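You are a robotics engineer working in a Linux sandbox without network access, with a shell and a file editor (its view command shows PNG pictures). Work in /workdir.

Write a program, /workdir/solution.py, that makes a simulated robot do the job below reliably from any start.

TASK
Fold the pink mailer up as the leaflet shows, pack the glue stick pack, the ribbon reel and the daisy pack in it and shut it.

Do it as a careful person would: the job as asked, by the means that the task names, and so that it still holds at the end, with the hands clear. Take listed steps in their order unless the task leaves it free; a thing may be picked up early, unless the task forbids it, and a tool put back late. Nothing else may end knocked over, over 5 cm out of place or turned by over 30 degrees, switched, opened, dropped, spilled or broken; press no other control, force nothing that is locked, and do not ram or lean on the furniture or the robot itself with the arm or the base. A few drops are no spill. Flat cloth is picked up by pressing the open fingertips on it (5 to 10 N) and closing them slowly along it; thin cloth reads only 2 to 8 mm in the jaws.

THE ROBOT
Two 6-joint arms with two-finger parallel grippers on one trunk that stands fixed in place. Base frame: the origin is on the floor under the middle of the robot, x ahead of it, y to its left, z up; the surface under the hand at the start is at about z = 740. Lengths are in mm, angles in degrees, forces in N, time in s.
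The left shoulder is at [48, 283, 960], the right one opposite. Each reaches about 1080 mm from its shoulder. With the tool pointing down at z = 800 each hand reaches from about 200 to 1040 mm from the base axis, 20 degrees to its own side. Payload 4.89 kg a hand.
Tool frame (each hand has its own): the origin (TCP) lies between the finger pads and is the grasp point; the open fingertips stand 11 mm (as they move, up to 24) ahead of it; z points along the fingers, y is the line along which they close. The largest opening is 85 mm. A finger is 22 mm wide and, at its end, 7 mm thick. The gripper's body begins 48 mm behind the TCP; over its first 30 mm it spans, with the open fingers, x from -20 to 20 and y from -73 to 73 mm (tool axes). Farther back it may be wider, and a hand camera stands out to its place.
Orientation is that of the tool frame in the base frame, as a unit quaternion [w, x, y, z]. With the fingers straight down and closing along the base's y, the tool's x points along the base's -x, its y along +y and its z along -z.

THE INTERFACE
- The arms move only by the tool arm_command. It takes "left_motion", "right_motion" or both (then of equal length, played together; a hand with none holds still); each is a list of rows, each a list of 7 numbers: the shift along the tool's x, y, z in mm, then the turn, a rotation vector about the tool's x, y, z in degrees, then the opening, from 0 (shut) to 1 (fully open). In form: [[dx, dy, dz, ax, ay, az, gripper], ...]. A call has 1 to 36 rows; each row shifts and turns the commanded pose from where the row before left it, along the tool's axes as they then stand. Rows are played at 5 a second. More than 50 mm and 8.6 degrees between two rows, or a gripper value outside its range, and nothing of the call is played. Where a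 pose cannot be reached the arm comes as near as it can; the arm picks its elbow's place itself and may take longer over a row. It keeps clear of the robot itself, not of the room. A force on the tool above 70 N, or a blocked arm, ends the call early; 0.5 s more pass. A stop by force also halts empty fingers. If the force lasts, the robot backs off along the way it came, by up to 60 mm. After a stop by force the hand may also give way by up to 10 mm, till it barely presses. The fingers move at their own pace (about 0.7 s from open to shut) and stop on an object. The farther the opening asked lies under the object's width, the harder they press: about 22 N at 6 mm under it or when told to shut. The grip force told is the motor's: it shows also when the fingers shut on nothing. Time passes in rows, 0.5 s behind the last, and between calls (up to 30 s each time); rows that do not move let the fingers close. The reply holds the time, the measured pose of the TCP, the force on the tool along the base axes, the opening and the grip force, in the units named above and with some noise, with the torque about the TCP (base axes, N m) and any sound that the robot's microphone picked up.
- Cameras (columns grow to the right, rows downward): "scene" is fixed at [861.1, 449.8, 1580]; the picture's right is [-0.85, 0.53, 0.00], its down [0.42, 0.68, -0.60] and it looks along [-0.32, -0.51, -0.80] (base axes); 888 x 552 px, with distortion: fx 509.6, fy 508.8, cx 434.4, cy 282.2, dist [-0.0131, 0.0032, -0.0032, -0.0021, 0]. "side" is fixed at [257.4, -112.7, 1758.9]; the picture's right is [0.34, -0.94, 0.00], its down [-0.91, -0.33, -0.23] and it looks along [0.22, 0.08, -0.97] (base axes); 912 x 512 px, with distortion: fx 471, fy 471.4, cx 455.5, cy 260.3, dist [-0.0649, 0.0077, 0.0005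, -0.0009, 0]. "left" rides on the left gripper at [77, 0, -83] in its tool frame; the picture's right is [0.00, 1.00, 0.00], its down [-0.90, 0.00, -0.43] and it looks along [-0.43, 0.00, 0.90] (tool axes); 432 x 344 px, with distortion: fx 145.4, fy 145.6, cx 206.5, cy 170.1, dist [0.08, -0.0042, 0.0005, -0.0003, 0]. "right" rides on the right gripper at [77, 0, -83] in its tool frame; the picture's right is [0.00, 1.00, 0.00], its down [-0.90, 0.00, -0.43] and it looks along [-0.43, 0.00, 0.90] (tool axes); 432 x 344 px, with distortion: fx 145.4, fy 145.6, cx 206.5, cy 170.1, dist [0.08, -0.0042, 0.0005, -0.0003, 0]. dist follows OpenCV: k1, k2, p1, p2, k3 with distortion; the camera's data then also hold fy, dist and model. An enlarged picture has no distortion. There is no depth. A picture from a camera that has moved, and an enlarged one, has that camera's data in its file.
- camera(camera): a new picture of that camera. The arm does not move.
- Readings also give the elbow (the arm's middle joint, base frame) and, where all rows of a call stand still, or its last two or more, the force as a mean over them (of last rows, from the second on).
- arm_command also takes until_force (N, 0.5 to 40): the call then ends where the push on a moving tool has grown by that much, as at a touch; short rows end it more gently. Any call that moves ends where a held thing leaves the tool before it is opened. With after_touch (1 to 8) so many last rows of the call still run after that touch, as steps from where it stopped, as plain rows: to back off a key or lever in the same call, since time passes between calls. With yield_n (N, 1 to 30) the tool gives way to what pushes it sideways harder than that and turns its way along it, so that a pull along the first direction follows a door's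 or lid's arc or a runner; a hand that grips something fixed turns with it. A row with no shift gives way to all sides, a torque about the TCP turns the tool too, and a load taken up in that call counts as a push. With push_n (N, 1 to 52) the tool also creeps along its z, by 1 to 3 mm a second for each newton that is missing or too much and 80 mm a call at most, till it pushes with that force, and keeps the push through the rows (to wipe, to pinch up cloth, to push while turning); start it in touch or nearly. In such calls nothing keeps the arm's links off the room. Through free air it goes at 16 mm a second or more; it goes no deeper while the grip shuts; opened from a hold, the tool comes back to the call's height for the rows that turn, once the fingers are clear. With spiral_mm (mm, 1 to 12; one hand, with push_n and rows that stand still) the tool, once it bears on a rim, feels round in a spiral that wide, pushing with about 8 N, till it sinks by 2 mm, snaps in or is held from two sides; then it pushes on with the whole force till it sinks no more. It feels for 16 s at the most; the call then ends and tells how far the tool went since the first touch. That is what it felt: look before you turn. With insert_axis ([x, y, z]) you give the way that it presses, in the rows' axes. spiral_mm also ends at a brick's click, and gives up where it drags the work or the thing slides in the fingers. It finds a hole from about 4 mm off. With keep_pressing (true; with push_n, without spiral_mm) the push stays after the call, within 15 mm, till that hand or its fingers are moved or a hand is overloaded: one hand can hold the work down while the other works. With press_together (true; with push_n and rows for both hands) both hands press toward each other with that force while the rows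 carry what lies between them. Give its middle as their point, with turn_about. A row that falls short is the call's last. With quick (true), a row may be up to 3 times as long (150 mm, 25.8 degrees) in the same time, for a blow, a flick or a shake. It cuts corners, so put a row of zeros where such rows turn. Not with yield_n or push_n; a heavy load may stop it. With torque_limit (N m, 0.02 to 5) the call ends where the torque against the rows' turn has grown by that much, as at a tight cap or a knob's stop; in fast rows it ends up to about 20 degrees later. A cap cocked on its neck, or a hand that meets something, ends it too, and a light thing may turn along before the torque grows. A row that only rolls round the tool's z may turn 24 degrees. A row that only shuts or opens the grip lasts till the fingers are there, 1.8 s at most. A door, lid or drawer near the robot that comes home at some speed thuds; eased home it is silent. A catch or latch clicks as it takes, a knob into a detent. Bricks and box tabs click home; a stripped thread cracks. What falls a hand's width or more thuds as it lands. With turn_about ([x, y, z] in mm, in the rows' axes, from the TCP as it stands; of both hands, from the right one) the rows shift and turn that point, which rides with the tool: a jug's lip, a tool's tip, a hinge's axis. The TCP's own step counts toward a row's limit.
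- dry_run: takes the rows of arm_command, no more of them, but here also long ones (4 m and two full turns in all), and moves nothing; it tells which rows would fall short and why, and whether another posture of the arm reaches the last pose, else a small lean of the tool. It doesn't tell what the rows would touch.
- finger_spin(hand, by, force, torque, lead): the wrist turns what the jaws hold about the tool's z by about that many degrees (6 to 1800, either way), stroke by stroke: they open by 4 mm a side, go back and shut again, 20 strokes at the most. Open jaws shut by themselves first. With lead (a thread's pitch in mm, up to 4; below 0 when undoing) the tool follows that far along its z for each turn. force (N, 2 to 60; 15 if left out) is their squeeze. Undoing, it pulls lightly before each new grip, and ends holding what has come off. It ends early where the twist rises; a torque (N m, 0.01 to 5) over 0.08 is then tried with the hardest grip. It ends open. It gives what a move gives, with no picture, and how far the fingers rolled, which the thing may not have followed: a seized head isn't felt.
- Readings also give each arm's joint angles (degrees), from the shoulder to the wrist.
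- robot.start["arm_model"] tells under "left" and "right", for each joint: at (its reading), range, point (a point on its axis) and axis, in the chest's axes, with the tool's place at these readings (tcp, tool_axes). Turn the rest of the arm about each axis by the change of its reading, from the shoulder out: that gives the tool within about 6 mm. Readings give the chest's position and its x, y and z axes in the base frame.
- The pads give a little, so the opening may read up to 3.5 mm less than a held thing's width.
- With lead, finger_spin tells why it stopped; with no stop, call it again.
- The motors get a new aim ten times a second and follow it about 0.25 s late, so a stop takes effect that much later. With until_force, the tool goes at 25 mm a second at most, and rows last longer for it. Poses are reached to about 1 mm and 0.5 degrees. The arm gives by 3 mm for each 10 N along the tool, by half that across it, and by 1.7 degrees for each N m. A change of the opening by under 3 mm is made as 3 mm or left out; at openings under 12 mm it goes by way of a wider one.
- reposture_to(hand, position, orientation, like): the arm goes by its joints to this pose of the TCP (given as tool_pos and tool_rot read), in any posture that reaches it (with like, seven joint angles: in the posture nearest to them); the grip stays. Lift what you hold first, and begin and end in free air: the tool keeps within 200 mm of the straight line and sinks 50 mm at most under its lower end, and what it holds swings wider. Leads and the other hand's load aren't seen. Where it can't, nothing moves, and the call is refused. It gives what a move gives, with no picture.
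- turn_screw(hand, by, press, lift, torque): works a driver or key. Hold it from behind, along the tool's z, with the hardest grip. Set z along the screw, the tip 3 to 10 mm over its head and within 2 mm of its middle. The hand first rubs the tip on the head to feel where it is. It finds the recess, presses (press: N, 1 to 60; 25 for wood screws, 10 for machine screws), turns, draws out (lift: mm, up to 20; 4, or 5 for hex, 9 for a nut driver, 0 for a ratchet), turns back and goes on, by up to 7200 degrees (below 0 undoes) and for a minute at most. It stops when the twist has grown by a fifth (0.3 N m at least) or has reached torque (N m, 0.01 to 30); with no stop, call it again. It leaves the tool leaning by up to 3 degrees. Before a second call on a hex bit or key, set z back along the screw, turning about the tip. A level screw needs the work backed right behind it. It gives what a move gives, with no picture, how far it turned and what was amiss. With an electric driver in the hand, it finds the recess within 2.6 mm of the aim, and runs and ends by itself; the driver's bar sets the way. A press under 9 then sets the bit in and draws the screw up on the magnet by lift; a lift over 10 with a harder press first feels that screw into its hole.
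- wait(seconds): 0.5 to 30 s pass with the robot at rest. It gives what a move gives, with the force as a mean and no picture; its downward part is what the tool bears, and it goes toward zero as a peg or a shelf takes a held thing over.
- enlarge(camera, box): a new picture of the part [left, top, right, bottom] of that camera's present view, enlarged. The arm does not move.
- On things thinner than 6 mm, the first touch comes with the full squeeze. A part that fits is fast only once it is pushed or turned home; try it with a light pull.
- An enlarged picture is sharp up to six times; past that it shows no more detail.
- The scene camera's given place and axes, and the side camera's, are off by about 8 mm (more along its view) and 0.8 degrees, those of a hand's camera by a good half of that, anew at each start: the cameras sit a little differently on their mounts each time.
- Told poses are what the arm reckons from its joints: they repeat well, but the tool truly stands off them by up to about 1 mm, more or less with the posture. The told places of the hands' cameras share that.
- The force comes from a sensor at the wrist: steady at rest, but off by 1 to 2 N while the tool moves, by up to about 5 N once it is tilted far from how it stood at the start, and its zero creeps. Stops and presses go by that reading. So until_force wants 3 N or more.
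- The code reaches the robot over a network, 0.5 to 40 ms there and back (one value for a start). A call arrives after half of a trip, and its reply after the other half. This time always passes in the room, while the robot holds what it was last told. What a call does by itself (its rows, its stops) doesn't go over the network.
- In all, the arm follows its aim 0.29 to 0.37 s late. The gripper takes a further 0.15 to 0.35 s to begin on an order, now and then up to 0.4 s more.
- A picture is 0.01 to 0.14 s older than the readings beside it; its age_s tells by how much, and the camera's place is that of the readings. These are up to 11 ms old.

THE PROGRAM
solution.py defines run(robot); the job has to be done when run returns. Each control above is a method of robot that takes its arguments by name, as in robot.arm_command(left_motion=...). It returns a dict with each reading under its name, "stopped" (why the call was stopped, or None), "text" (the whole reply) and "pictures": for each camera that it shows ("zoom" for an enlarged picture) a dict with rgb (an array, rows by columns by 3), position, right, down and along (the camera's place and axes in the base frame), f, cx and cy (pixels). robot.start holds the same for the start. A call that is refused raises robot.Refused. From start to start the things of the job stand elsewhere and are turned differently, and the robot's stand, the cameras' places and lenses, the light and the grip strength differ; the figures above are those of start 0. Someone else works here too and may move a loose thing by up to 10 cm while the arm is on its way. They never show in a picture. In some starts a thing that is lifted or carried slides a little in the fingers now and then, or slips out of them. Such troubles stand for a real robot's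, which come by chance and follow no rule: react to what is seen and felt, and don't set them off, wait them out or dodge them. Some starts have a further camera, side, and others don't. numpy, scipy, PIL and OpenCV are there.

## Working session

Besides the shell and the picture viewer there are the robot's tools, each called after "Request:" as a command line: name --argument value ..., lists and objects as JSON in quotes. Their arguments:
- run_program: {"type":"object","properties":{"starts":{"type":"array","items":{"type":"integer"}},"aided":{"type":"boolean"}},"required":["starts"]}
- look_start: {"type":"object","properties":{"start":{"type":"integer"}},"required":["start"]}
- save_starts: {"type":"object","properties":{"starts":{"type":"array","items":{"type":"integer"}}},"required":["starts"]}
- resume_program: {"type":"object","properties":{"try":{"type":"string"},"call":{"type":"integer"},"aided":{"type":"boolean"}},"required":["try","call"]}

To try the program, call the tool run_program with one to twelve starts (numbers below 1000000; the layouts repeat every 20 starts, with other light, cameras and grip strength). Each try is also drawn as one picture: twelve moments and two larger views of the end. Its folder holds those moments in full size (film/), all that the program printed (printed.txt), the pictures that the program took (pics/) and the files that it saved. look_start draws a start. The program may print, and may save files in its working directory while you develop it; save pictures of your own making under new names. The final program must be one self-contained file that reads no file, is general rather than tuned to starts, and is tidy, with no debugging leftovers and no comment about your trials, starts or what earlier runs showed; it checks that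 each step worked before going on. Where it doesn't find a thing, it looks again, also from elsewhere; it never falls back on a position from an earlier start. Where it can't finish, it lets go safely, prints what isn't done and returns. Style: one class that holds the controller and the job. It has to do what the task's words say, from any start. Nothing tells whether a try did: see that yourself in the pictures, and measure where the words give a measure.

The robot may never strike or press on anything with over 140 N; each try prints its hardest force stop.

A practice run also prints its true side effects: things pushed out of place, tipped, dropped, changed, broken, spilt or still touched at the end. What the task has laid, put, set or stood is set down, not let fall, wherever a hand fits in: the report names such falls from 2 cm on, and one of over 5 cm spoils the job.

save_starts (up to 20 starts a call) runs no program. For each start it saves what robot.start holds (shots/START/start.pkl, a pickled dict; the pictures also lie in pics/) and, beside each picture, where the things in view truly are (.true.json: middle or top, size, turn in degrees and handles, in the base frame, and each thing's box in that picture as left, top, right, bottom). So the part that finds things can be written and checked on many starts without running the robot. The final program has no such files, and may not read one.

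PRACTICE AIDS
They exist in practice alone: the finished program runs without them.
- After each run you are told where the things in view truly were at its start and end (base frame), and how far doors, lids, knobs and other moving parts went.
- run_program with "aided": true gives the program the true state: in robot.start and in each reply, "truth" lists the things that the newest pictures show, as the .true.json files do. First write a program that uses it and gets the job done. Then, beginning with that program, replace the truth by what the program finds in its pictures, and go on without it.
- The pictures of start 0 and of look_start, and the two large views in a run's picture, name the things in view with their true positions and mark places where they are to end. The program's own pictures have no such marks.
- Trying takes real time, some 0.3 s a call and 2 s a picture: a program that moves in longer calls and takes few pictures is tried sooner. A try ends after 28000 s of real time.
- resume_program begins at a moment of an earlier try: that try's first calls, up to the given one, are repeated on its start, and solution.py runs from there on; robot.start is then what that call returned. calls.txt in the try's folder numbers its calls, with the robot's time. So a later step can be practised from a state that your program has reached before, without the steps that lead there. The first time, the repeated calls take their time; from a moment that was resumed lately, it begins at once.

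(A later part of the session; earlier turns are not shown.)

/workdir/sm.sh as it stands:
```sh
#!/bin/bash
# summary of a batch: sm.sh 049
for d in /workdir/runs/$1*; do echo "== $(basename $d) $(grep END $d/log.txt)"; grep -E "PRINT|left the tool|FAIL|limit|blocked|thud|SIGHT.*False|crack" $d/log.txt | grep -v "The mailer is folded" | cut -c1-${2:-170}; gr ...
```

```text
truly, at the start (base frame, mm): pink mailer middle [549.0, -126.0, 741.0], turned -79.0 degrees; glue stick pack middle [639.0, 213.0, 748.0], turned -39.0 degrees; pink mailer inside top [553.0, -125.0, 743.0], turned -79.0 degrees; ribbon reel middle [763.0, -289.0, 749.0], turned 58.0 degrees; daisy pack middle [600.0, -427.0, 749.0], turned -52.0 degrees; pink mailer right inner wall middle [589.0, -321.0, 741.0], turned to 0.0 degrees (shut 90.0, open 0.0); pink mailer left back ear middle [610.0, 9.0, 741.0], turned to 0.0 degrees (shut 90.0, open 0.0); pink mailer left lid wing middle [698.0, 17.0, 741.0], turned to 0.0 degrees (shut 90.0, open 0.0); pink mailer right wall top middle [582.0, -288.0, 741.0], turned to 0.0 degrees (shut 90.0, open 0.0); pink mailer right outer wall middle [575.0, -253.0, 741.0], turned to -0.0 degrees (shut 90.0, open 0.0); pink mailer right front ear middle [488.0, -261.0, 741.0], turned to -0.0 degrees (shut 90.0, open 0.0); pink mailer left inner wall middle [509.0, 69.0, 741.0], turned to 0.0 degrees (shut 90.0, open 0.0); pink mailer left wall top middle [516.0, 36.0, 741.0], turned to 0.0 degrees (shut 90.0, open 0.0); pink mailer left outer wall middle [523.0, 1.0, 741.0], turned to -0.0 degrees (shut 90.0, open 0.0); pink mailer right back ear middle [658.0, -226.0, 741.0], turned to 0.0 degrees (shut 90.0, open 0.0); pink mailer lid middle [720.0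, -91.0, 741.0], turned to -0.0 degrees (shut 90.0, open 0.0)
truly, at the end (base frame, mm): pink mailer right wall top middle [588.0, -95.0, 805.0], turned to 87.9 degrees (shut 90.0, open 0.0); pink mailer left wall top middle [587.0, 95.0, 805.0], turned to 87.6 degrees (shut 90.0, open 0.0); pink mailer right outer wall middle [588.0, -98.0, 773.0], turned to 89.6 degrees (shut 90.0, open 0.0); pink mailer left outer wall middle [587.0, 99.0, 773.0], turned to 89.6 degrees (shut 90.0, open 0.0); pink mailer right inner wall middle [588.0, -91.0, 774.0], turned to 91.5 degrees (shut 90.0, open 0.0); pink mailer left inner wall middle [587.0, 92.0, 774.0], turned to 91.7 degrees (shut 90.0, open 0.0); pink mailer right lid wing middle [589.0, -87.0, 779.0], turned to 89.0 degrees (shut 90.0, open 0.0); pink mailer front wall middle [530.0, 0.0, 773.0], turned to 89.2 degrees (shut 90.0, open 0.0); pink mailer lid middle [588.0, 0.0, 802.0], turned to 91.2 degrees (shut 90.0, open 0.0)
truly, parts that move: pink mailer right inner wall turns from 90 (shut) to 0 (open) degrees: 0 at the start, 0 to 107.3 on the way, 91.5 at the end; pink mailer left back ear turns from 90 (shut) to 0 (open) degrees: 0 at the start, -55.7 to 156.6 on the way, 89.5 at the end; pink mailer left lid wing turns from 90 (shut) to 0 (open) degrees: 0 at the start, 0 to 97.6 on the way, 89 at the end; pink mailer right wall top turns from 90 (shut) to 0 (open) degrees: 0 at the start, 0 to 99.5 on the way, 87.9 at the end; pink mailer right outer wall turns from 90 (shut) to 0 (open) degrees: -0 at the start, -0 to 90.4 on the way, 89.6 at the end; pink mailer right front ear turns from 90 (shut) to 0 (open) degrees: -0 at the start, -0 to 160.5 on the way, 89.5 at the end; pink mailer left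 inner wall turns from 90 (shut) to 0 (open) degrees: 0 at the start, 0 to 108.9 on the way, 91.7 at the end; pink mailer left wall top turns from 90 (shut) to 0 (open) degrees: 0 at the start, 0 to 98.9 on the way, 87.6 at the end
Trouble: the glue stick pack slipped from the fingers
The mailer is folded, packed and shut.

start 244: the program ran to its end; ended at 553 s after 302 calls; force stops 0; side effects: none; picture: runs/063_start244/film.png
truly, at the start (base frame, mm): pink mailer middle [707.0, -147.0, 741.0], turned -10.0 degrees; glue stick pack middle [600.0, 288.0, 748.0], turned 42.0 degrees; pink mailer inside top [708.0, -143.0, 743.0], turned -10.0 degrees; ribbon reel middle [669.0, -322.0, 749.0], turned 20.0 degrees; daisy pack middle [562.0, -275.0, 749.0], turned 92.0 degrees; pink mailer left lid wing middle [628.0, 44.0, 741.0], turned to 0.0 degrees (shut 90.0, open 0.0); pink mailer front wall middle [692.0, -233.0, 741.0], turned to 0.0 degrees (shut 90.0, open 0.0); pink mailer left back ear middle [603.0, -41.0, 741.0], turned to 0.0 degrees (shut 90.0, open 0.0); pink mailer tuck flap middle [750.0, 107.0, 741.0], turned to -0.0 degrees (shut 90.0, open 0.0); pink mailer left front ear middle [574.0, -212.0, 741.0], turned to -0.0 degrees (shut 90.0, open 0.0); pink mailer right front ear middle [811.0, -252.0, 741.0], turned to -0.0 degrees (shut 90.0, open 0.0); pink mailer lid middle [736.0, 25.0, 741.0], turned to -0.0 degrees (shut 90.0, open 0.0); pink mailer left inner wall middle [511.0, -113.0, 741.0], turned to 0.0 degrees (shut 90.0, open 0.0); pink mailer left wall top middle [545.0, -119.0, 741.0], turned to 0.0 degrees (shut 90.0, open 0.0); pink mailer left outer wall middle [579.0, -125.0, 741.0], turned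 to -0.0 degrees (shut 90.0, open 0.0); pink mailer back wall middle [722.0, -60.0, 741.0], turned to -0.0 degrees (shut 90.0, open 0.0)
truly, at the end (base frame, mm): pink mailer left wall top middle [596.0, 98.0, 805.0], turned to 87.6 degrees (shut 90.0, open 0.0); pink mailer right wall top middle [590.0, -93.0, 805.0], turned to 88.1 degrees (shut 90.0, open 0.0); pink mailer right outer wall middle [590.0, -96.0, 773.0], turned to 89.6 degrees (shut 90.0, open 0.0); pink mailer left outer wall middle [596.0, 101.0, 773.0], turned to 89.6 degrees (shut 90.0, open 0.0); pink mailer right inner wall middle [590.0, -89.0, 774.0], turned to 91.2 degrees (shut 90.0, open 0.0); pink mailer left inner wall middle [596.0, 94.0, 774.0], turned to 91.7 degrees (shut 90.0, open 0.0); pink mailer left lid wing middle [597.0, 90.0, 779.0], turned to 89.0 degrees (shut 90.0, open 0.0); pink mailer front wall middle [536.0, 4.0, 773.0], turned to 89.2 degrees (shut 90.0, open 0.0)
truly, parts that move: pink mailer left lid wing turns from 90 (shut) to 0 (open) degrees: 0 at the start, 0 to 96 on the way, 89 at the end; pink mailer front wall turns from 90 (shut) to 0 (open) degrees: 0 at the start, 0 to 90 on the way, 89.2 at the end; pink mailer left back ear turns from 90 (shut) to 0 (open) degrees: 0 at the start, -53.8 to 160.3 on the way, 89.5 at the end; pink mailer tuck flap turns from 90 (shut) to 0 (open) degrees: -0 at the start, -5.5 to 130.1 on the way, 88.4 at the end; pink mailer left front ear turns from 90 (shut) to 0 (open) degrees: -0 at the start, -0 to 159 on the way, 89.5 at the end; pink mailer right front ear turns from 90 (shut) to 0 (open) degrees: -0 at the start, -0 to 161.3 on the way, 89.5 at the end; pink mailer lid turns from 90 (shut) to 0 (open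) degrees: -0 at the start, -49.7 to 91.2 on the way, 91.2 at the end; pink mailer left inner wall turns from 90 (shut) to 0 (open) degrees: 0 at the start, 0 to 108.7 on the way, 91.7 at the end
The mailer is folded, packed and shut.

start 245: the program ran to its end; ended at 534 s after 286 calls; force stops 0; side effects: none; picture: runs/063_start245/film.png
truly, at the start (base frame, mm): pink mailer middle [525.0, -74.0, 741.0], turned -25.0 degrees; glue stick pack middle [471.0, 274.0, 748.0], turned 81.0 degrees; pink mailer inside top [527.0, -70.0, 743.0], turned -25.0 degrees; ribbon reel middle [449.0, -244.0, 749.0], turned -103.0 degrees; daisy pack middle [652.0, -322.0, 749.0], turned -125.0 degrees; pink mailer tuck flap middle [633.0, 160.0, 741.0], turned to -0.0 degrees (shut 90.0, open 0.0); pink mailer lid middle [598.0, 85.0, 741.0], turned to -0.0 degrees (shut 90.0, open 0.0); pink mailer left lid wing middle [498.0, 131.0, 741.0], turned to 0.0 degrees (shut 90.0, open 0.0); pink mailer right lid wing middle [698.0, 39.0, 741.0], turned to 0.0 degrees (shut 90.0, open 0.0); pink mailer back wall middle [562.0, 6.0, 741.0], turned to -0.0 degrees (shut 90.0, open 0.0); pink mailer left back ear middle [452.0, 55.0, 741.0], turned to 0.0 degrees (shut 90.0, open 0.0); pink mailer right back ear middle [670.0, -45.0, 741.0], turned to 0.0 degrees (shut 90.0, open 0.0); pink mailer right front ear middle [598.0, -203.0, 741.0], turned to -0.0 degrees (shut 90.0, open 0.0); pink mailer left outer wall middle [407.0, -19.0, 741.0], turned to -0.0 degrees (shut 90.0, open 0.0); pink mailer right outer wall middle [643.0, -128.0, 741.0], turned to -0.0 degrees (shut 90.0, open 0.0); pink mailer left wall top middle [375.0, -5.0, 741.0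], turned to -0.0 degrees (shut 90.0, open 0.0)
truly, at the end (base frame, mm): pink mailer left wall top middle [589.0, 97.0, 805.0], turned to 88.4 degrees (shut 90.0, open 0.0); pink mailer right wall top middle [589.0, -93.0, 805.0], turned to 88.3 degrees (shut 90.0, open 0.0); pink mailer left outer wall middle [589.0, 100.0, 773.0], turned to 89.6 degrees (shut 90.0, open 0.0); pink mailer right outer wall middle [589.0, -97.0, 773.0], turned to 89.6 degrees (shut 90.0, open 0.0); pink mailer left inner wall middle [589.0, 93.0, 774.0], turned to 91.0 degrees (shut 90.0, open 0.0); pink mailer left lid wing middle [590.0, 89.0, 779.0], turned to 89.0 degrees (shut 90.0, open 0.0); pink mailer right inner wall middle [589.0, -89.0, 774.0], turned to 91.0 degrees (shut 90.0, open 0.0); pink mailer right lid wing middle [590.0, -85.0, 779.0], turned to 89.0 degrees (shut 90.0, open 0.0); pink mailer front wall middle [532.0, 2.0, 773.0], turned to 89.2 degrees (shut 90.0, open 0.0); pink mailer lid middle [589.0, 2.0, 802.0], turned to 91.2 degrees (shut 90.0, open 0.0); pink mailer tuck flap middle [535.0, 2.0, 772.0], turned to 88.4 degrees (shut 90.0, open 0.0)
truly, parts that move: pink mailer tuck flap turns from 90 (shut) to 0 (open) degrees: -0 at the start, -2.3 to 130.2 on the way, 88.4 at the end; pink mailer lid turns from 90 (shut) to 0 (open) degrees: -0 at the start, -50.2 to 91.2 on the way, 91.2 at the end; pink mailer left lid wing turns from 90 (shut) to 0 (open) degrees: 0 at the start, 0 to 96.2 on the way, 89 at the end; pink mailer right lid wing turns from 90 (shut) to 0 (open) degrees: 0 at the start, -4.1 to 94.9 on the way, 89 at the end; pink mailer back wall turns from 90 (shut) to 0 (open) degrees: -0 at the start, -0.2 to 155.8 on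 the way, 91.2 at the end; pink mailer left back ear turns from 90 (shut) to 0 (open) degrees: 0 at the start, -57.7 to 155.9 on the way, 89.5 at the end; pink mailer right back ear turns from 90 (shut) to 0 (open) degrees: 0 at the start, -57.7 to 159.5 on the way, 89.5 at the end; pink mailer right front ear turns from 90 (shut) to 0 (open) degrees: -0 at the start, -0 to 163.6 on the way, 89.5 at the end
The mailer is folded, packed and shut.

start 246: the program ran to its end; ended at 574 s after 311 calls; force stops 0; side effects: none; picture: runs/063_start246/film.png
truly, at the start (base frame, mm): pink mailer middle [710.0, 10.0, 741.0], turned -154.0 degrees; glue stick pack middle [769.0, 209.0, 748.0], turned 13.0 degrees; pink mailer inside top [711.0, 6.0, 743.0], turned -154.0 degrees; ribbon reel middle [660.0, -503.0, 749.0], turned 114.0 degrees; daisy pack middle [710.0, -310.0, 749.0], turned 2.0 degrees; pink mailer front wall middle [671.0, 88.0, 741.0], turned to 0.0 degrees (shut 90.0, open 0.0); pink mailer right front ear middle [564.0, 34.0, 741.0], turned to -0.0 degrees (shut 90.0, open 0.0); pink mailer left front ear middle [779.0, 140.0, 741.0], turned to -0.0 degrees (shut 90.0, open 0.0); pink mailer right outer wall middle [593.0, -48.0, 741.0], turned to -0.0 degrees (shut 90.0, open 0.0); pink mailer right wall top middle [562.0, -63.0, 741.0], turned to -0.0 degrees (shut 90.0, open 0.0); pink mailer right inner wall middle [531.0, -78.0, 741.0], turned to 0.0 degrees (shut 90.0, open 0.0); pink mailer left outer wall middle [826.0, 67.0, 741.0], turned to -0.0 degrees (shut 90.0, open 0.0); pink mailer left wall top middle [857.0, 82.0, 741.0], turned to 0.0 degrees (shut 90.0, open 0.0); pink mailer back wall middle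 [748.0, -70.0, 741.0], turned to -0.0 degrees (shut 90.0, open 0.0); pink mailer right back ear middle [640.0, -121.0, 741.0], turned to 0.0 degrees (shut 90.0, open 0.0); pink mailer right lid wing middle [688.0, -196.0, 741.0], turned to 0.0 degrees (shut 90.0, open 0.0)
truly, at the end (base frame, mm): pink mailer right wall top middle [599.0, -96.0, 805.0], turned to 87.0 degrees (shut 90.0, open 0.0); pink mailer left wall top middle [599.0, 94.0, 805.0], turned to 87.8 degrees (shut 90.0, open 0.0); pink mailer right outer wall middle [599.0, -99.0, 773.0], turned to 89.6 degrees (shut 90.0, open 0.0); pink mailer left outer wall middle [599.0, 98.0, 773.0], turned to 89.6 degrees (shut 90.0, open 0.0); pink mailer right inner wall middle [599.0, -92.0, 774.0], turned to 92.3 degrees (shut 90.0, open 0.0); pink mailer right lid wing middle [600.0, -88.0, 779.0], turned to 89.0 degrees (shut 90.0, open 0.0); pink mailer left inner wall middle [599.0, 91.0, 774.0], turned to 91.5 degrees (shut 90.0, open 0.0); pink mailer left lid wing middle [600.0, 87.0, 779.0], turned to 89.0 degrees (shut 90.0, open 0.0)
truly, parts that move: pink mailer front wall turns from 90 (shut) to 0 (open) degrees: 0 at the start, 0 to 90 on the way, 89.2 at the end; pink mailer right front ear turns from 90 (shut) to 0 (open) degrees: -0 at the start, -0 to 163 on the way, 89.5 at the end; pink mailer left front ear turns from 90 (shut) to 0 (open) degrees: -0 at the start, -0 to 162.8 on the way, 89.5 at the end; pink mailer right outer wall turns from 90 (shut) to 0 (open) degrees: -0 at the start, -1.1 to 90.4 on the way, 89.6 at the end; pink mailer right wall top turns from 90 (shut) to 0 (open) degrees: -0 at the start, -0 to 98.8 on the way, 87 at the end; pink mailer right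 inner wall turns from 90 (shut) to 0 (open) degrees: 0 at the start, 0 to 109.5 on the way, 92.3 at the end; pink mailer left outer wall turns from 90 (shut) to 0 (open) degrees: -0 at the start, -0 to 90.4 on the way, 89.6 at the end; pink mailer left wall top turns from 90 (shut) to 0 (open) degrees: 0 at the start, 0 to 99.7 on the way, 87.8 at the end
Trouble: stopped in row 3 (right hand): the arm was blocked (forearm on something outside); the commanded pose is now the measured one
The mailer is folded, packed and shut.

start 247: the program ran to its end; ended at 599 s after 321 calls; force stops 0; side effects: none; picture: runs/063_start247/film.png
truly, at the start (base frame, mm): pink mailer middle [736.0, -194.0, 741.0], turned -6.0 degrees; glue stick pack middle [640.0, 143.0, 748.0], turned 139.0 degrees; pink mailer inside top [737.0, -190.0, 743.0], turned -6.0 degrees; ribbon reel middle [617.0, -401.0, 749.0], turned -20.0 degrees; daisy pack middle [757.0, -413.0, 749.0], turned -13.0 degrees; pink mailer left front ear middle [607.0, -267.0, 741.0], turned to -0.0 degrees (shut 90.0, open 0.0); pink mailer left lid wing middle [646.0, -8.0, 741.0], turned to 0.0 degrees (shut 90.0, open 0.0); pink mailer front wall middle [727.0, -281.0, 741.0], turned to 0.0 degrees (shut 90.0, open 0.0); pink mailer left back ear middle [627.0, -95.0, 741.0], turned to 0.0 degrees (shut 90.0, open 0.0); pink mailer left outer wall middle [607.0, -180.0, 741.0], turned to -0.0 degrees (shut 90.0, open 0.0); pink mailer left wall top middle [572.0, -176.0, 741.0], turned to -0.0 degrees (shut 90.0, open 0.0); pink mailer left inner wall middle [538.0, -172.0, 741.0], turned to 0.0 degrees (shut 90.0, open 0.0); pink mailer tuck flap middle [765.0, 61.0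, 741.0], turned to -0.0 degrees (shut 90.0, open 0.0); pink mailer lid middle [756.0, -21.0, 741.0], turned to -0.0 degrees (shut 90.0, open 0.0); pink mailer right front ear middle [846.0, -294.0, 741.0], turned to -0.0 degrees (shut 90.0, open 0.0); pink mailer back wall middle [746.0, -107.0, 741.0], turned to -0.0 degrees (shut 90.0, open 0.0)
truly, at the end (base frame, mm): pink mailer left wall top middle [607.0, 97.0, 805.0], turned to 84.5 degrees (shut 90.0, open 0.0); pink mailer right wall top middle [607.0, -94.0, 805.0], turned to 87.2 degrees (shut 90.0, open 0.0); pink mailer left outer wall middle [607.0, 100.0, 773.0], turned to 89.6 degrees (shut 90.0, open 0.0); pink mailer right outer wall middle [607.0, -97.0, 773.0], turned to 89.6 degrees (shut 90.0, open 0.0); pink mailer left inner wall middle [607.0, 93.0, 774.0], turned to 94.8 degrees (shut 90.0, open 0.0); pink mailer left lid wing middle [609.0, 89.0, 779.0], turned to 89.0 degrees (shut 90.0, open 0.0); pink mailer right inner wall middle [607.0, -90.0, 774.0], turned to 92.1 degrees (shut 90.0, open 0.0); pink mailer right lid wing middle [608.0, -86.0, 779.0], turned to 89.0 degrees (shut 90.0, open 0.0)
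truly, parts that move: pink mailer left front ear turns from 90 (shut) to 0 (open) degrees: -0 at the start, -0 to 166.1 on the way, 89.5 at the end; pink mailer left lid wing turns from 90 (shut) to 0 (open) degrees: 0 at the start, 0 to 96.3 on the way, 89 at the end; pink mailer front wall turns from 90 (shut) to 0 (open) degrees: 0 at the start, 0 to 90.7 on the way, 89.3 at the end; pink mailer left back ear turns from 90 (shut) to 0 (open) degrees: 0 at the start, -55.7 to 156.9 on the way, 89.5 at the end; pink mailer left outer wall turns from 90 (shut) to 0 (open) degrees: -0 at the start, -0 to 90.5 on the way, 89.6 at the end; pink mailer left wall top turns from 90 (shut) to 0 (open) degrees: -0 at the start, -0 to 98.9 on the way, 84.5 at the end; pink mailer left inner wall turns from 90 (shut) to 0 (open) degrees: 0 at the start, 0 to 109.3 on the way, 94.8 at the end; pink mailer tuck flap turns from 90 (shut) to 0 (open) degrees: -0 at the start, -2.1 to 124.1 on the way, 88.1 at the end
The mailer is folded, packed and shut.

start 248: the program ran to its end; ended at 609 s after 338 calls; force stops 0; side effects: none; picture: runs/063_start248/film.png
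truly, at the start (base frame, mm): pink mailer middle [597.0, -47.0, 741.0], turned -141.0 degrees; glue stick pack middle [543.0, 299.0, 748.0], turned 88.0 degrees; pink mailer inside top [600.0, -50.0, 743.0], turned -141.0 degrees; ribbon reel middle [532.0, -287.0, 749.0], turned 69.0 degrees; daisy pack middle [610.0, -389.0, 749.0], turned 150.0 degrees; pink mailer left front ear middle [636.0, 96.0, 741.0], turned to -0.0 degrees (shut 90.0, open 0.0); pink mailer front wall middle [542.0, 22.0, 741.0], turned to 0.0 degrees (shut 90.0, open 0.0); pink mailer left outer wall middle [698.0, 35.0, 741.0], turned to -0.0 degrees (shut 90.0, open 0.0); pink mailer left wall top middle [725.0, 57.0, 741.0], turned to 0.0 degrees (shut 90.0, open 0.0); pink mailer left inner wall middle [752.0, 79.0, 741.0], turned to 0.0 degrees (shut 90.0, open 0.0); pink mailer left back ear middle [745.0, -38.0, 741.0], turned to 0.0 degrees (shut 90.0, open 0.0); pink mailer right lid wing middle [622.0, -252.0, 741.0], turned to 0.0 degrees (shut 90.0, open 0.0); pink mailer right front ear middle [450.0, -55.0, 741.0], turned to -0.0 degrees (shut 90.0, open 0.0); pink mailer back wall middle [653.0, -115.0, 741.0], turned to -0.0 degrees (shut 90.0, open 0.0); pink mailer right back ear middle [559.0, -189.0, 741.0], turned to 0.0 degrees (shut 90.0, open 0.0); pink mailer tuck flap middle [759.0, -246.0, 741.0], turned to -0.0 degrees (shut 90.0, open 0.0)
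truly, at the end (base frame, mm): pink mailer right wall top middle [594.0, -96.0, 805.0], turned to 87.2 degrees (shut 90.0, open 0.0); pink mailer left wall top middle [598.0, 95.0, 805.0], turned to 87.5 degrees (shut 90.0, open 0.0); pink mailer right outer wall middle [594.0, -99.0, 773.0], turned to 89.6 degrees (shut 90.0, open 0.0); pink mailer left outer wall middle [598.0, 98.0, 773.0], turned to 89.6 degrees (shut 90.0, open 0.0); pink mailer right inner wall middle [594.0, -92.0, 774.0], turned to 92.1 degrees (shut 90.0, open 0.0); pink mailer right lid wing middle [596.0, -88.0, 779.0], turned to 89.0 degrees (shut 90.0, open 0.0); pink mailer left inner wall middle [598.0, 91.0, 774.0], turned to 91.8 degrees (shut 90.0, open 0.0)
truly, parts that move: pink mailer left front ear turns from 90 (shut) to 0 (open) degrees: -0 at the start, -0 to 161.6 on the way, 89.5 at the end; pink mailer front wall turns from 90 (shut) to 0 (open) degrees: 0 at the start, 0 to 89.8 on the way, 89.3 at the end; pink mailer left outer wall turns from 90 (shut) to 0 (open) degrees: -0 at the start, -0.3 to 90.4 on the way, 89.6 at the end; pink mailer left wall top turns from 90 (shut) to 0 (open) degrees: 0 at the start, 0 to 99.6 on the way, 87.5 at the end; pink mailer left inner wall turns from 90 (shut) to 0 (open) degrees: 0 at the start, 0 to 104.4 on the way, 91.8 at the end; pink mailer left back ear turns from 90 (shut) to 0 (open) degrees: 0 at the start, -54.9 to 159.8 on the way, 89.5 at the end; pink mailer right lid wing turns from 90 (shut) to 0 (open) degrees: 0 at the start, 0 to 97.5 on the way, 89 at the end; pink mailer right front ear turns from 90 (shut) to 0 (open) degrees: -0 at the start, -0 to 163.3 on the way, 89.5 at the end
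The mailer is folded, packed and shut.

start 249: the program ran to its end; ended at 591 s after 316 calls; force stops 0; side effects: none; picture: runs/063_start249/film.png
truly, at the start (base frame, mm): pink mailer middle [716.0, 30.0, 741.0], turned 99.0 degrees; glue stick pack middle [545.0, 285.0, 748.0], turned -11.0 degrees; pink mailer inside top [712.0, 30.0, 743.0], turned 99.0 degrees; ribbon reel middle [520.0, -181.0, 749.0], turned 65.0 degrees; daisy pack middle [711.0, -318.0, 749.0], turned -34.0 degrees; pink mailer right inner wall middle [685.0, 227.0, 741.0], turned to 0.0 degrees (shut 90.0, open 0.0); pink mailer right wall top middle [690.0, 193.0, 741.0], turned to 0.0 degrees (shut 90.0, open 0.0); pink mailer right outer wall middle [696.0, 159.0, 741.0], turned to -0.0 degrees (shut 90.0, open 0.0); pink mailer left lid wing middle [561.0, -106.0, 741.0], turned to 0.0 degrees (shut 90.0, open 0.0); pink mailer right front ear middle [783.0, 163.0, 741.0], turned to -0.0 degrees (shut 90.0, open 0.0); pink mailer right back ear middle [612.0, 135.0, 741.0], turned to 0.0 degrees (shut 90.0, open 0.0); pink mailer left back ear middle [650.0, -102.0, 741.0], turned to 0.0 degrees (shut 90.0, open 0.0); pink mailer tuck flap middle [462.0, -10.0, 741.0], turned to -0.0 degrees (shut 90.0, open 0.0); pink mailer lid middle [544.0, 3.0, 741.0], turned to -0.0 degrees (shut 90.0, open 0.0); pink mailer left inner wall middle [748.0, -166.0, 741.0], turned to 0.0 degrees (shut 90.0, open 0.0); pink mailer right lid wing middle [526.0, 112.0, 741.0], turned to 0.0 degrees (shut 90.0, open 0.0)
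truly, at the end (base frame, mm): pink mailer middle [595.0, 0.0, 741.0], turned -91.0 degrees; pink mailer left wall top middle [597.0, 96.0, 805.0], turned to 87.4 degrees (shut 90.0, open 0.0); pink mailer right wall top middle [593.0, -95.0, 805.0], turned to 86.8 degrees (shut 90.0, open 0.0); pink mailer left outer wall middle [597.0, 99.0, 773.0], turned to 89.6 degrees (shut 90.0, open 0.0); pink mailer right outer wall middle [593.0, -98.0, 773.0], turned to 89.6 degrees (shut 90.0, open 0.0); pink mailer left inner wall middle [597.0, 92.0, 774.0], turned to 91.9 degrees (shut 90.0, open 0.0); pink mailer left lid wing middle [598.0, 88.0, 779.0], turned to 89.0 degrees (shut 90.0, open 0.0); pink mailer right inner wall middle [593.0, -91.0, 774.0], turned to 92.5 degrees (shut 90.0, open 0.0); pink mailer right lid wing middle [594.0, -87.0, 779.0], turned to 89.0 degrees (shut 90.0, open 0.0); pink mailer front wall middle [538.0, 2.0, 773.0], turned to 89.3 degrees (shut 90.0, open 0.0)
truly, parts that move: pink mailer right inner wall turns from 90 (shut) to 0 (open) degrees: 0 at the start, 0 to 109 on the way, 92.5 at the end; pink mailer right wall top turns from 90 (shut) to 0 (open) degrees: 0 at the start, 0 to 98.9 on the way, 86.8 at the end; pink mailer right outer wall turns from 90 (shut) to 0 (open) degrees: -0 at the start, -0.6 to 90.4 on the way, 89.6 at the end; pink mailer left lid wing turns from 90 (shut) to 0 (open) degrees: 0 at the start, -5.2 to 95.3 on the way, 89 at the end; pink mailer right front ear turns from 90 (shut) to 0 (open) degrees: -0 at the start, -0 to 162.5 on the way, 89.5 at the end; pink mailer right back ear turns from 90 (shut) to 0 (open) degrees: 0 at the start, -55.4 to 161.2 on the way, 89.5 at the end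; pink mailer left back ear turns from 90 (shut) to 0 (open) degrees: 0 at the start, -55.4 to 158.2 on the way, 89.5 at the end; pink mailer tuck flap turns from 90 (shut) to 0 (open) degrees: -0 at the start, -2 to 127.4 on the way, 88.2 at the end
The mailer is folded, packed and shut.

start 250: the program ran to its end; ended at 574 s after 302 calls; force stops 0; side effects: none; picture: runs/063_start250/film.png
truly, at the start (base frame, mm): pink mailer middle [532.0, 94.0, 741.0], turned -79.0 degrees; glue stick pack middle [620.0, 480.0, 748.0], turned 128.0 degrees; pink mailer inside top [536.0, 95.0, 743.0], turned -79.0 degrees; ribbon reel middle [684.0, -134.0, 749.0], turned -86.0 degrees; daisy pack middle [701.0, -304.0, 749.0], turned 23.0 degrees; pink mailer left lid wing middle [683.0, 236.0, 741.0], turned to 0.0 degrees (shut 90.0, open 0.0); pink mailer left back ear middle [594.0, 228.0, 741.0], turned to 0.0 degrees (shut 90.0, open 0.0); pink mailer right inner wall middle [571.0, -101.0, 741.0], turned to 0.0 degrees (shut 90.0, open 0.0); pink mailer left wall top middle [501.0, 256.0, 741.0], turned to 0.0 degrees (shut 90.0, open 0.0); pink mailer left inner wall middle [494.0, 290.0, 741.0], turned to 0.0 degrees (shut 90.0, open 0.0); pink mailer left outer wall middle [507.0, 222.0, 741.0], turned to -0.0 degrees (shut 90.0, open 0.0); pink mailer right wall top middle [564.0, -68.0, 741.0], turned to 0.0 degrees (shut 90.0, open 0.0); pink mailer lid middle [703.0, 128.0, 741.0], turned to -0.0 degrees (shut 90.0, open 0.0); pink mailer back wall middle [619.0, 111.0, 741.0], turned to -0.0 degrees (shut 90.0, open 0.0); pink mailer tuck flap middle [785.0, 144.0, 741.0], turned to -0.0 degrees (shut 90.0, open 0.0);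 pink mailer right outer wall middle [557.0, -33.0, 741.0], turned to -0.0 degrees (shut 90.0, open 0.0)
truly, at the end (base frame, mm): pink mailer right wall top middle [596.0, -99.0, 805.0], turned to 88.9 degrees (shut 90.0, open 0.0); pink mailer left wall top middle [594.0, 91.0, 805.0], turned to 88.6 degrees (shut 90.0, open 0.0); pink mailer right outer wall middle [596.0, -102.0, 773.0], turned to 89.6 degrees (shut 90.0, open 0.0); pink mailer left outer wall middle [593.0, 95.0, 773.0], turned to 89.6 degrees (shut 90.0, open 0.0); pink mailer right inner wall middle [596.0, -95.0, 774.0], turned to 90.5 degrees (shut 90.0, open 0.0); pink mailer right lid wing middle [597.0, -91.0, 779.0], turned to 89.0 degrees (shut 90.0, open 0.0); pink mailer left inner wall middle [594.0, 88.0, 774.0], turned to 90.7 degrees (shut 90.0, open 0.0); pink mailer left lid wing middle [595.0, 84.0, 779.0], turned to 89.0 degrees (shut 90.0, open 0.0); pink mailer front wall middle [538.0, -5.0, 773.0], turned to 89.3 degrees (shut 90.0, open 0.0); pink mailer lid middle [595.0, -4.0, 802.0], turned to 91.3 degrees (shut 90.0, open 0.0)
truly, parts that move: pink mailer left lid wing turns from 90 (shut) to 0 (open) degrees: 0 at the start, -0.2 to 95.7 on the way, 89 at the end; pink mailer left back ear turns from 90 (shut) to 0 (open) degrees: 0 at the start, -54.9 to 160 on the way, 89.5 at the end; pink mailer right inner wall turns from 90 (shut) to 0 (open) degrees: 0 at the start, 0 to 107 on the way, 90.5 at the end; pink mailer left wall top turns from 90 (shut) to 0 (open) degrees: 0 at the start, 0 to 98.8 on the way, 88.6 at the end; pink mailer left inner wall turns from 90 (shut) to 0 (open) degrees: 0 at the start, 0 to 109.1 on the way, 90.7 at the end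; pink mailer left outer wall turns from 90 (shut) to 0 (open) degrees: -0 at the start, -0 to 90.5 on the way, 89.6 at the end; pink mailer right wall top turns from 90 (shut) to 0 (open) degrees: 0 at the start, 0 to 99.6 on the way, 88.9 at the end; pink mailer lid turns from 90 (shut) to 0 (open) degrees: -0 at the start, -49.8 to 91.3 on the way, 91.3 at the end
The mailer is folded, packed and shut.

start 271: the program ran to its end; ended at 604 s after 332 calls; force stops 0; side effects: none; picture: runs/063_start271/film.png
truly, at the start (base frame, mm): pink mailer middle [476.0, -42.0, 741.0], turned -75.0 degrees; glue stick pack middle [611.0, 252.0, 748.0], turned -122.0 degrees; pink mailer inside top [480.0, -41.0, 743.0], turned -75.0 degrees; ribbon reel middle [659.0, -211.0, 749.0], turned 132.0 degrees; daisy pack middle [559.0, -356.0, 749.0], turned 24.0 degrees; pink mailer left back ear middle [528.0, 96.0, 741.0], turned to 0.0 degrees (shut 90.0, open 0.0); pink mailer left lid wing middle [616.0, 110.0, 741.0], turned to 0.0 degrees (shut 90.0, open 0.0); pink mailer right inner wall middle [528.0, -234.0, 741.0], turned to 0.0 degrees (shut 90.0, open 0.0); pink mailer left outer wall middle [442.0, 83.0, 741.0], turned to -0.0 degrees (shut 90.0, open 0.0); pink mailer right wall top middle [519.0, -201.0, 741.0], turned to 0.0 degrees (shut 90.0, open 0.0); pink mailer back wall middle [561.0, -19.0, 741.0], turned to -0.0 degrees (shut 90.0, open 0.0); pink mailer left wall top middle [433.0, 117.0, 741.0], turned to 0.0 degrees (shut 90.0, open 0.0); pink mailer lid middle [644.0, 3.0, 741.0], turned to -0.0 degrees (shut 90.0, open 0.0); pink mailer left inner wall middle [424.0, 150.0, 741.0], turned to 0.0 degrees (shut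 90.0, open 0.0); pink mailer right outer wall middle [510.0, -168.0, 741.0], turned to -0.0 degrees (shut 90.0, open 0.0); pink mailer right front ear middle [424.0, -181.0, 741.0], turned to -0.0 degrees (shut 90.0, open 0.0)
truly, at the end (base frame, mm): pink mailer right wall top middle [593.0, -97.0, 805.0], turned to 88.2 degrees (shut 90.0, open 0.0); pink mailer left wall top middle [592.0, 93.0, 805.0], turned to 88.7 degrees (shut 90.0, open 0.0); pink mailer right outer wall middle [593.0, -101.0, 773.0], turned to 89.6 degrees (shut 90.0, open 0.0); pink mailer left outer wall middle [592.0, 96.0, 773.0], turned to 89.6 degrees (shut 90.0, open 0.0); pink mailer right inner wall middle [593.0, -94.0, 774.0], turned to 91.1 degrees (shut 90.0, open 0.0); pink mailer right lid wing middle [593.0, -90.0, 779.0], turned to 89.0 degrees (shut 90.0, open 0.0); pink mailer left inner wall middle [592.0, 89.0, 774.0], turned to 90.7 degrees (shut 90.0, open 0.0); pink mailer front wall middle [535.0, -3.0, 773.0], turned to 89.2 degrees (shut 90.0, open 0.0); pink mailer lid middle [592.0, -2.0, 802.0], turned to 91.2 degrees (shut 90.0, open 0.0)
truly, parts that move: pink mailer left back ear turns from 90 (shut) to 0 (open) degrees: 0 at the start, -57.1 to 158.4 on the way, 89.5 at the end; pink mailer left lid wing turns from 90 (shut) to 0 (open) degrees: 0 at the start, 0 to 95.6 on the way, 89 at the end; pink mailer right inner wall turns from 90 (shut) to 0 (open) degrees: 0 at the start, 0 to 107 on the way, 91.1 at the end; pink mailer left outer wall turns from 90 (shut) to 0 (open) degrees: -0 at the start, -0 to 90.5 on the way, 89.6 at the end; pink mailer right wall top turns from 90 (shut) to 0 (open) degrees: 0 at the start, 0 to 99.6 on the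 way, 88.2 at the end; pink mailer back wall turns from 90 (shut) to 0 (open) degrees: -0 at the start, -0.3 to 155.6 on the way, 91.2 at the end; pink mailer left wall top turns from 90 (shut) to 0 (open) degrees: 0 at the start, 0 to 98.9 on the way, 88.7 at the end; pink mailer lid turns from 90 (shut) to 0 (open) degrees: -0 at the start, -49.4 to 91.2 on the way, 91.2 at the end
The mailer is folded, packed and shut.
```

```bash
cd /workdir; cp -r src src_063; ./sm.sh 063 150 | grep -v "left the tool"; grep -n -B16 -A8 "PRINT Trouble" runs/063_start240/log.txt | cut -c1-190; echo; grep -n -B10 -A12 "PRINT Trouble" runs/063_start246/log.txt | cut -c1-210
```

```text
== 063_start240 END t 631.8 real 1939
PRINT Trouble: the right wall is not between the fingers
   low 0.87 544 flatten_tops:1241
  LOC shut:1383 moved 1.4 pose [592.3  -2.  -91.6] agree 1098 1.00 {'lid': 89}  box -1,4,1,1d 1s
== 063_start241 END t 579.7 real 1810
  SIGHT glue stick pack False [507.  494.5  72. ] ([508.0, 498.0, 748.0], -107.0)
  LOC shut:1383 moved 1.4 pose [586.9  -1.  -88.8] agree 858 1.00 {'lid': 88}  box 1,3,1,-0d 1s
== 063_start242 END t 557.8 real 1802
  SIGHT daisy pack False [ 618. -374.   84.] ([619.0, -376.0, 749.0], 85.0)
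  LOC shut:1383 moved 0.2 pose [587.9  -2.4 -90.8] agree 1071 0.99 {'lid': 87}  box -2,3,1,1d 1s
== 063_start243 END t 609.0 real 1872
  SIGHT glue stick pack False [641.5 211.  141.8] ([639.0, 213.0, 748.0], -39.0)
PRINT Trouble: the glue stick pack slipped from the fingers
  SIGHT glue stick pack False [719.5 242.5 141.8] ([719.0, 244.0, 748.0], -39.0)
  LOC shut:1383 moved 1.3 pose [586.2   0.6 -89.2] agree 1118 1.00 {'lid': 86}  box 1,1,1,-1d 1s
== 063_start244 END t 552.7 real 1709
   low 0.91 424 flatten_tops:1241
  LOC shut:1383 moved 2.8 pose [593.2   1.9 -91.7] agree 1059 0.99 {'lid': 88}  box -0,-0,1,-0d 1s
== 063_start245 END t 533.6 real 1670
  LOC shut:1383 moved 1.0 pose [586.6   2.2 -89.9] agree 968 0.99 {'lid': 86}  box 0,2,1,-0d 1s
== 063_start246 END t 573.9 real 1802
     * {'the right forearm leant on something, up to 33 N': '', 'stopped in row 3 (right hand)': 'the arm was blocked (forearm on something outside)'}
PRINT Trouble: stopped in row 3 (right hand): the arm was blocked (forearm on something outside); the commanded pose is now the measured one
  LOC shut:1383 moved 1.8 pose [598.   -0.5 -89.8] agree 1161 0.99 {'lid': 86}  box 1,1,1,-0d 1s
== 063_start247 END t 598.5 real 1953
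  SIGHT ribbon reel False [ 688. -507.    0.] ([692.0, -517.0, 749.0], -24.0)
  SIGHT ribbon reel False [ 693.5 -515.     0. ] ([692.0, -517.0, 749.0], -24.0)
  LOC shut:1383 moved 1.7 pose [605.    2.4 -90.3] agree 1041 1.00 {'lid': 88}  box 1,2,1,0d 1s
== 063_start248 END t 609.2 real 1997
  SIGHT daisy pack False [ 610.  -387.5   60. ] ([610.0, -389.0, 749.0], 150.0)
   low 0.81 477 check_front_grip:1040
   low 0.89 513 flatten_tops:1241
  LOC shut:1383 moved 2.7 pose [594.3  -2.1 -92.1] agree 769 0.99 {'lid': 91}  box -1,2,1,1d 1s
== 063_start249 END t 590.5 real 1968
  SIGHT glue stick pack False [567.5 314.  171. ] ([575.0, 328.0, 748.0], -7.0)
  SIGHT glue stick pack False [597.  355.5 173.2] ([594.0, 356.0, 748.0], -7.0)
  SIGHT daisy pack False [ 709.  -315.5   54. ] ([711.0, -318.0, 749.0], -34.0)
  LOC shut:1383 moved 2.0 pose [594.4   1.8 -91.8] agree 1065 1.00 {'lid': 87}  box 2,1,1,1d 1s
== 063_start250 END t 573.2 real 1829
  LOC shut:1383 moved 1.4 pose [593.6  -4.3 -89.1] agree 1075 1.00 {'lid': 87}  box -0,1,1,0d 1s
== 063_start271 END t 603.7 real 1943
  SIGHT glue stick pack False [613.  251.5  58.5] ([611.0, 252.0, 748.0], -122.0)
  LOC shut:1383 moved 2.2 pose [590.6  -3.3 -89.5] agree 1019 1.00 {'lid': 86}  box -1,1,1,-0d 1s
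114-[132] pinch_roll:1187 |r 89,-5,34 F1,0,3 w24.3 box 1,1,2,-0d RIW=59 RWT=94
115-[133] pinch_roll:1187 |r 91,-5,33 F2,-1,5 w20.0 box 1,1,2,-0d RIW=64 RWT=97
116-[134] pinch_roll:1188 |r 89,-5,16 F2,-0,7 e2 w25.6 box 1,1,2,-0d
117-[135] pinch_roll:1189 |r 93,-5,17 F-4,-1,7 e3 w20.3 box 3,1,2,-0d RIW=84 RWT=83
118-[136] pinch_roll:1193 |r 75,-5,35 w51.5 box 2,1,3,1d,t1 RIW=54 RWT=73
119-[137] pinch_roll:1193 |r 75,-5,47 w51.2 box 2,1,3,-0d,t1 RIW=50 RWT=68
120-[138] pinch_roll:1193 |r 79,-4,48 w42.9 box 1,1,3,1d,t1 RWT=70
121-[139] pinch_roll:1187 |r 82,-5,44 F1,0,3 w35.2 box 1,1,2,1d RIW=55 RWT=74
122-[140] pinch_roll:1187 |r 86,-5,39 F1,0,3 w29.6 box 1,1,2,1d RIW=59 RWT=83
123-[141] pinch_roll:1187 |r 88,-5,34 F2,-0,3 w24.3 box 1,1,2,1d RIW=66 RWT=88
124-[142] pinch_roll:1187 |r 91,-5,32 F1,-0,3 w19.5 box 1,1,2,-0d RIW=70 RWT=92
125-[143] pinch_roll:1188 |r 89,-5,16 F1,0,6 e2 w24.8 box 1,1,2,-0d RIW=68 RWT=94
126-[144] pinch_roll:1189 |r 94,-5,17 F-2,-2,8 e3 w17.3 box 2,1,2,-0d RIW=95 RWT=76
127-[145] pinch_roll:1193 |r 75,-5,35 w51.5 box 1,1,3,-0d,t1 RIW=63 RWT=64
128-[146] pinch_roll:1193 |r 75,-5,48 w51.2 box 2,1,3,-0d,t1 RIW=54 RWT=62
129-[147] pinch_roll:1193 |r 79,-5,48 w43.2 box 1,1,3,1d,t1 RIW=56 RWT=65
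130:PRINT Trouble: the right wall is not between the fingers
131-[148] let_go:1408 |r 79,-5,59 w85.1 box 2,1,3,-0d,t1 RBE=87 RIW=50 ROW=71 RWT=58
132-[149] let_go:1409 |r 79,-5,139 w85.1 box 2,1,3,-0d,t1
133-[150] let_go:1408 |l -57,-57,45 w85.1 box 2,22,1,-0d FW=51 ROW=52
134-[151] let_go:1409 |l -79,-56,121 w85.1 box 2,22,1,-0d
135-[152] stand_by:935 |l -371,-146,237 |r 369,-148,238 box 2,22,1,-0d
136-[153] look_around:635 |l -130,61,309 w84.8 |r 130,60,308 w85.1 box 2,22,1,-0d
137-[158] look_around:638 |l -171,10,330 w84.8 |r 170,9,329 w85.1 box 2,22,1,-0d
138-  LOC attempt:1428 moved 21.1 pose [616.9  -1.8 -90. ] agree 1809 0.98 {'right outer': 50, 'back': 85, 'front': 49}  box 1,1,1,0d 3s

143-[162] press_tops:1209 |l -95,-5,85 |r 94,-4,85 box 1,-1,1,0d
144-[163] press_tops:1210 |l -94,-5,66 F0,-5,19 e9 |r 94,-5,66 F0,-4,18 e9 box 1,-1,1,0d LIW=92 LWT=88 RIW=92 RWT=87
145-[164] press_tops:1211 |l -95,-5,110 |r 95,-5,110 box 1,-1,1,0d
146-  LOC crease_flap:1255 moved 0.9 pose [610.   -0.4 -89.4] agree 633 0.96 {'lid': -2, 'flap': 100}  box 2,-1,1,0d 2s
147-[169] hold_wall:1216 |l -95,-4,96 w34.0 box 2,-1,1,0d
148-[170] hold_wall:1217 |l -94,-6,25 w34.0 box 2,-1,1,0d
149-[171] hold_wall:1218 |l -95,-6,24 w9.6 box 1,-2,2,0d
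150-[172] crease_flap:1259 |r 35,-23,161 F1,-3,2 w50.8 box 1,-2,2,-1d
151-     * {'the right forearm leant on something, up to 33 N': '', 'stopped in row 3 (right hand)': 'the arm was blocked (forearm on something outside)'}
152-[173] crease_flap:1260 |r 33,6,171 F1,-3,2 w50.8 box 1,-2,2,-1d
153:PRINT Trouble: stopped in row 3 (right hand): the arm was blocked (forearm on something outside); the commanded pose is now the measured one
154-[174] let_go:1408 |r 33,1,171 F1,-3,2 w72.9 box 1,-2,2,-1d
155-[175] let_go:1409 |r 34,-78,160 F1,-3,2 w72.9 box 1,-2,2,-1d
156-[176] let_go:1408 |l -95,-6,38 w85.1 box 1,-2,1,-1d
157-[177] let_go:1409 |l -94,-6,118 w85.1 box 1,-2,1,-1d
158-[178] stand_by:935 |l -372,-156,238 |r 370,-164,238 box 1,-2,1,-1d
159-[179] look_around:635 |l -129,61,308 w85.1 |r 130,58,310 w85.1 box 1,-2,1,-1d
160-[184] look_around:638 |l -171,12,330 w85.1 |r 169,8,329 w85.1 box 1,-2,1,-1d
161-  LOC attempt:1428 moved 4.2 pose [606.5  -0.7 -89.7] agree 1851 0.98 {'lid': 0, 'flap': 1}  box 0,2,1,-0d 3s
162-[189] stand_by:935 |l -372,-155,239 |r 370,-158,238 box 0,2,1,-0d
163-  LOC crease_flap:1255 moved 1.0 pose [605.6  -1.  -89.8] agree 997 0.97 {'lid': -1, 'flap': 3}  box 0,2,1,-0d 1s
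164-[194] hold_wall:1216 |l -95,-6,95 w34.0 box 0,2,1,-0d
165-[195] hold_wall:1217 |l -95,-5,25 w34.0 box 0,2,1,-0d
```

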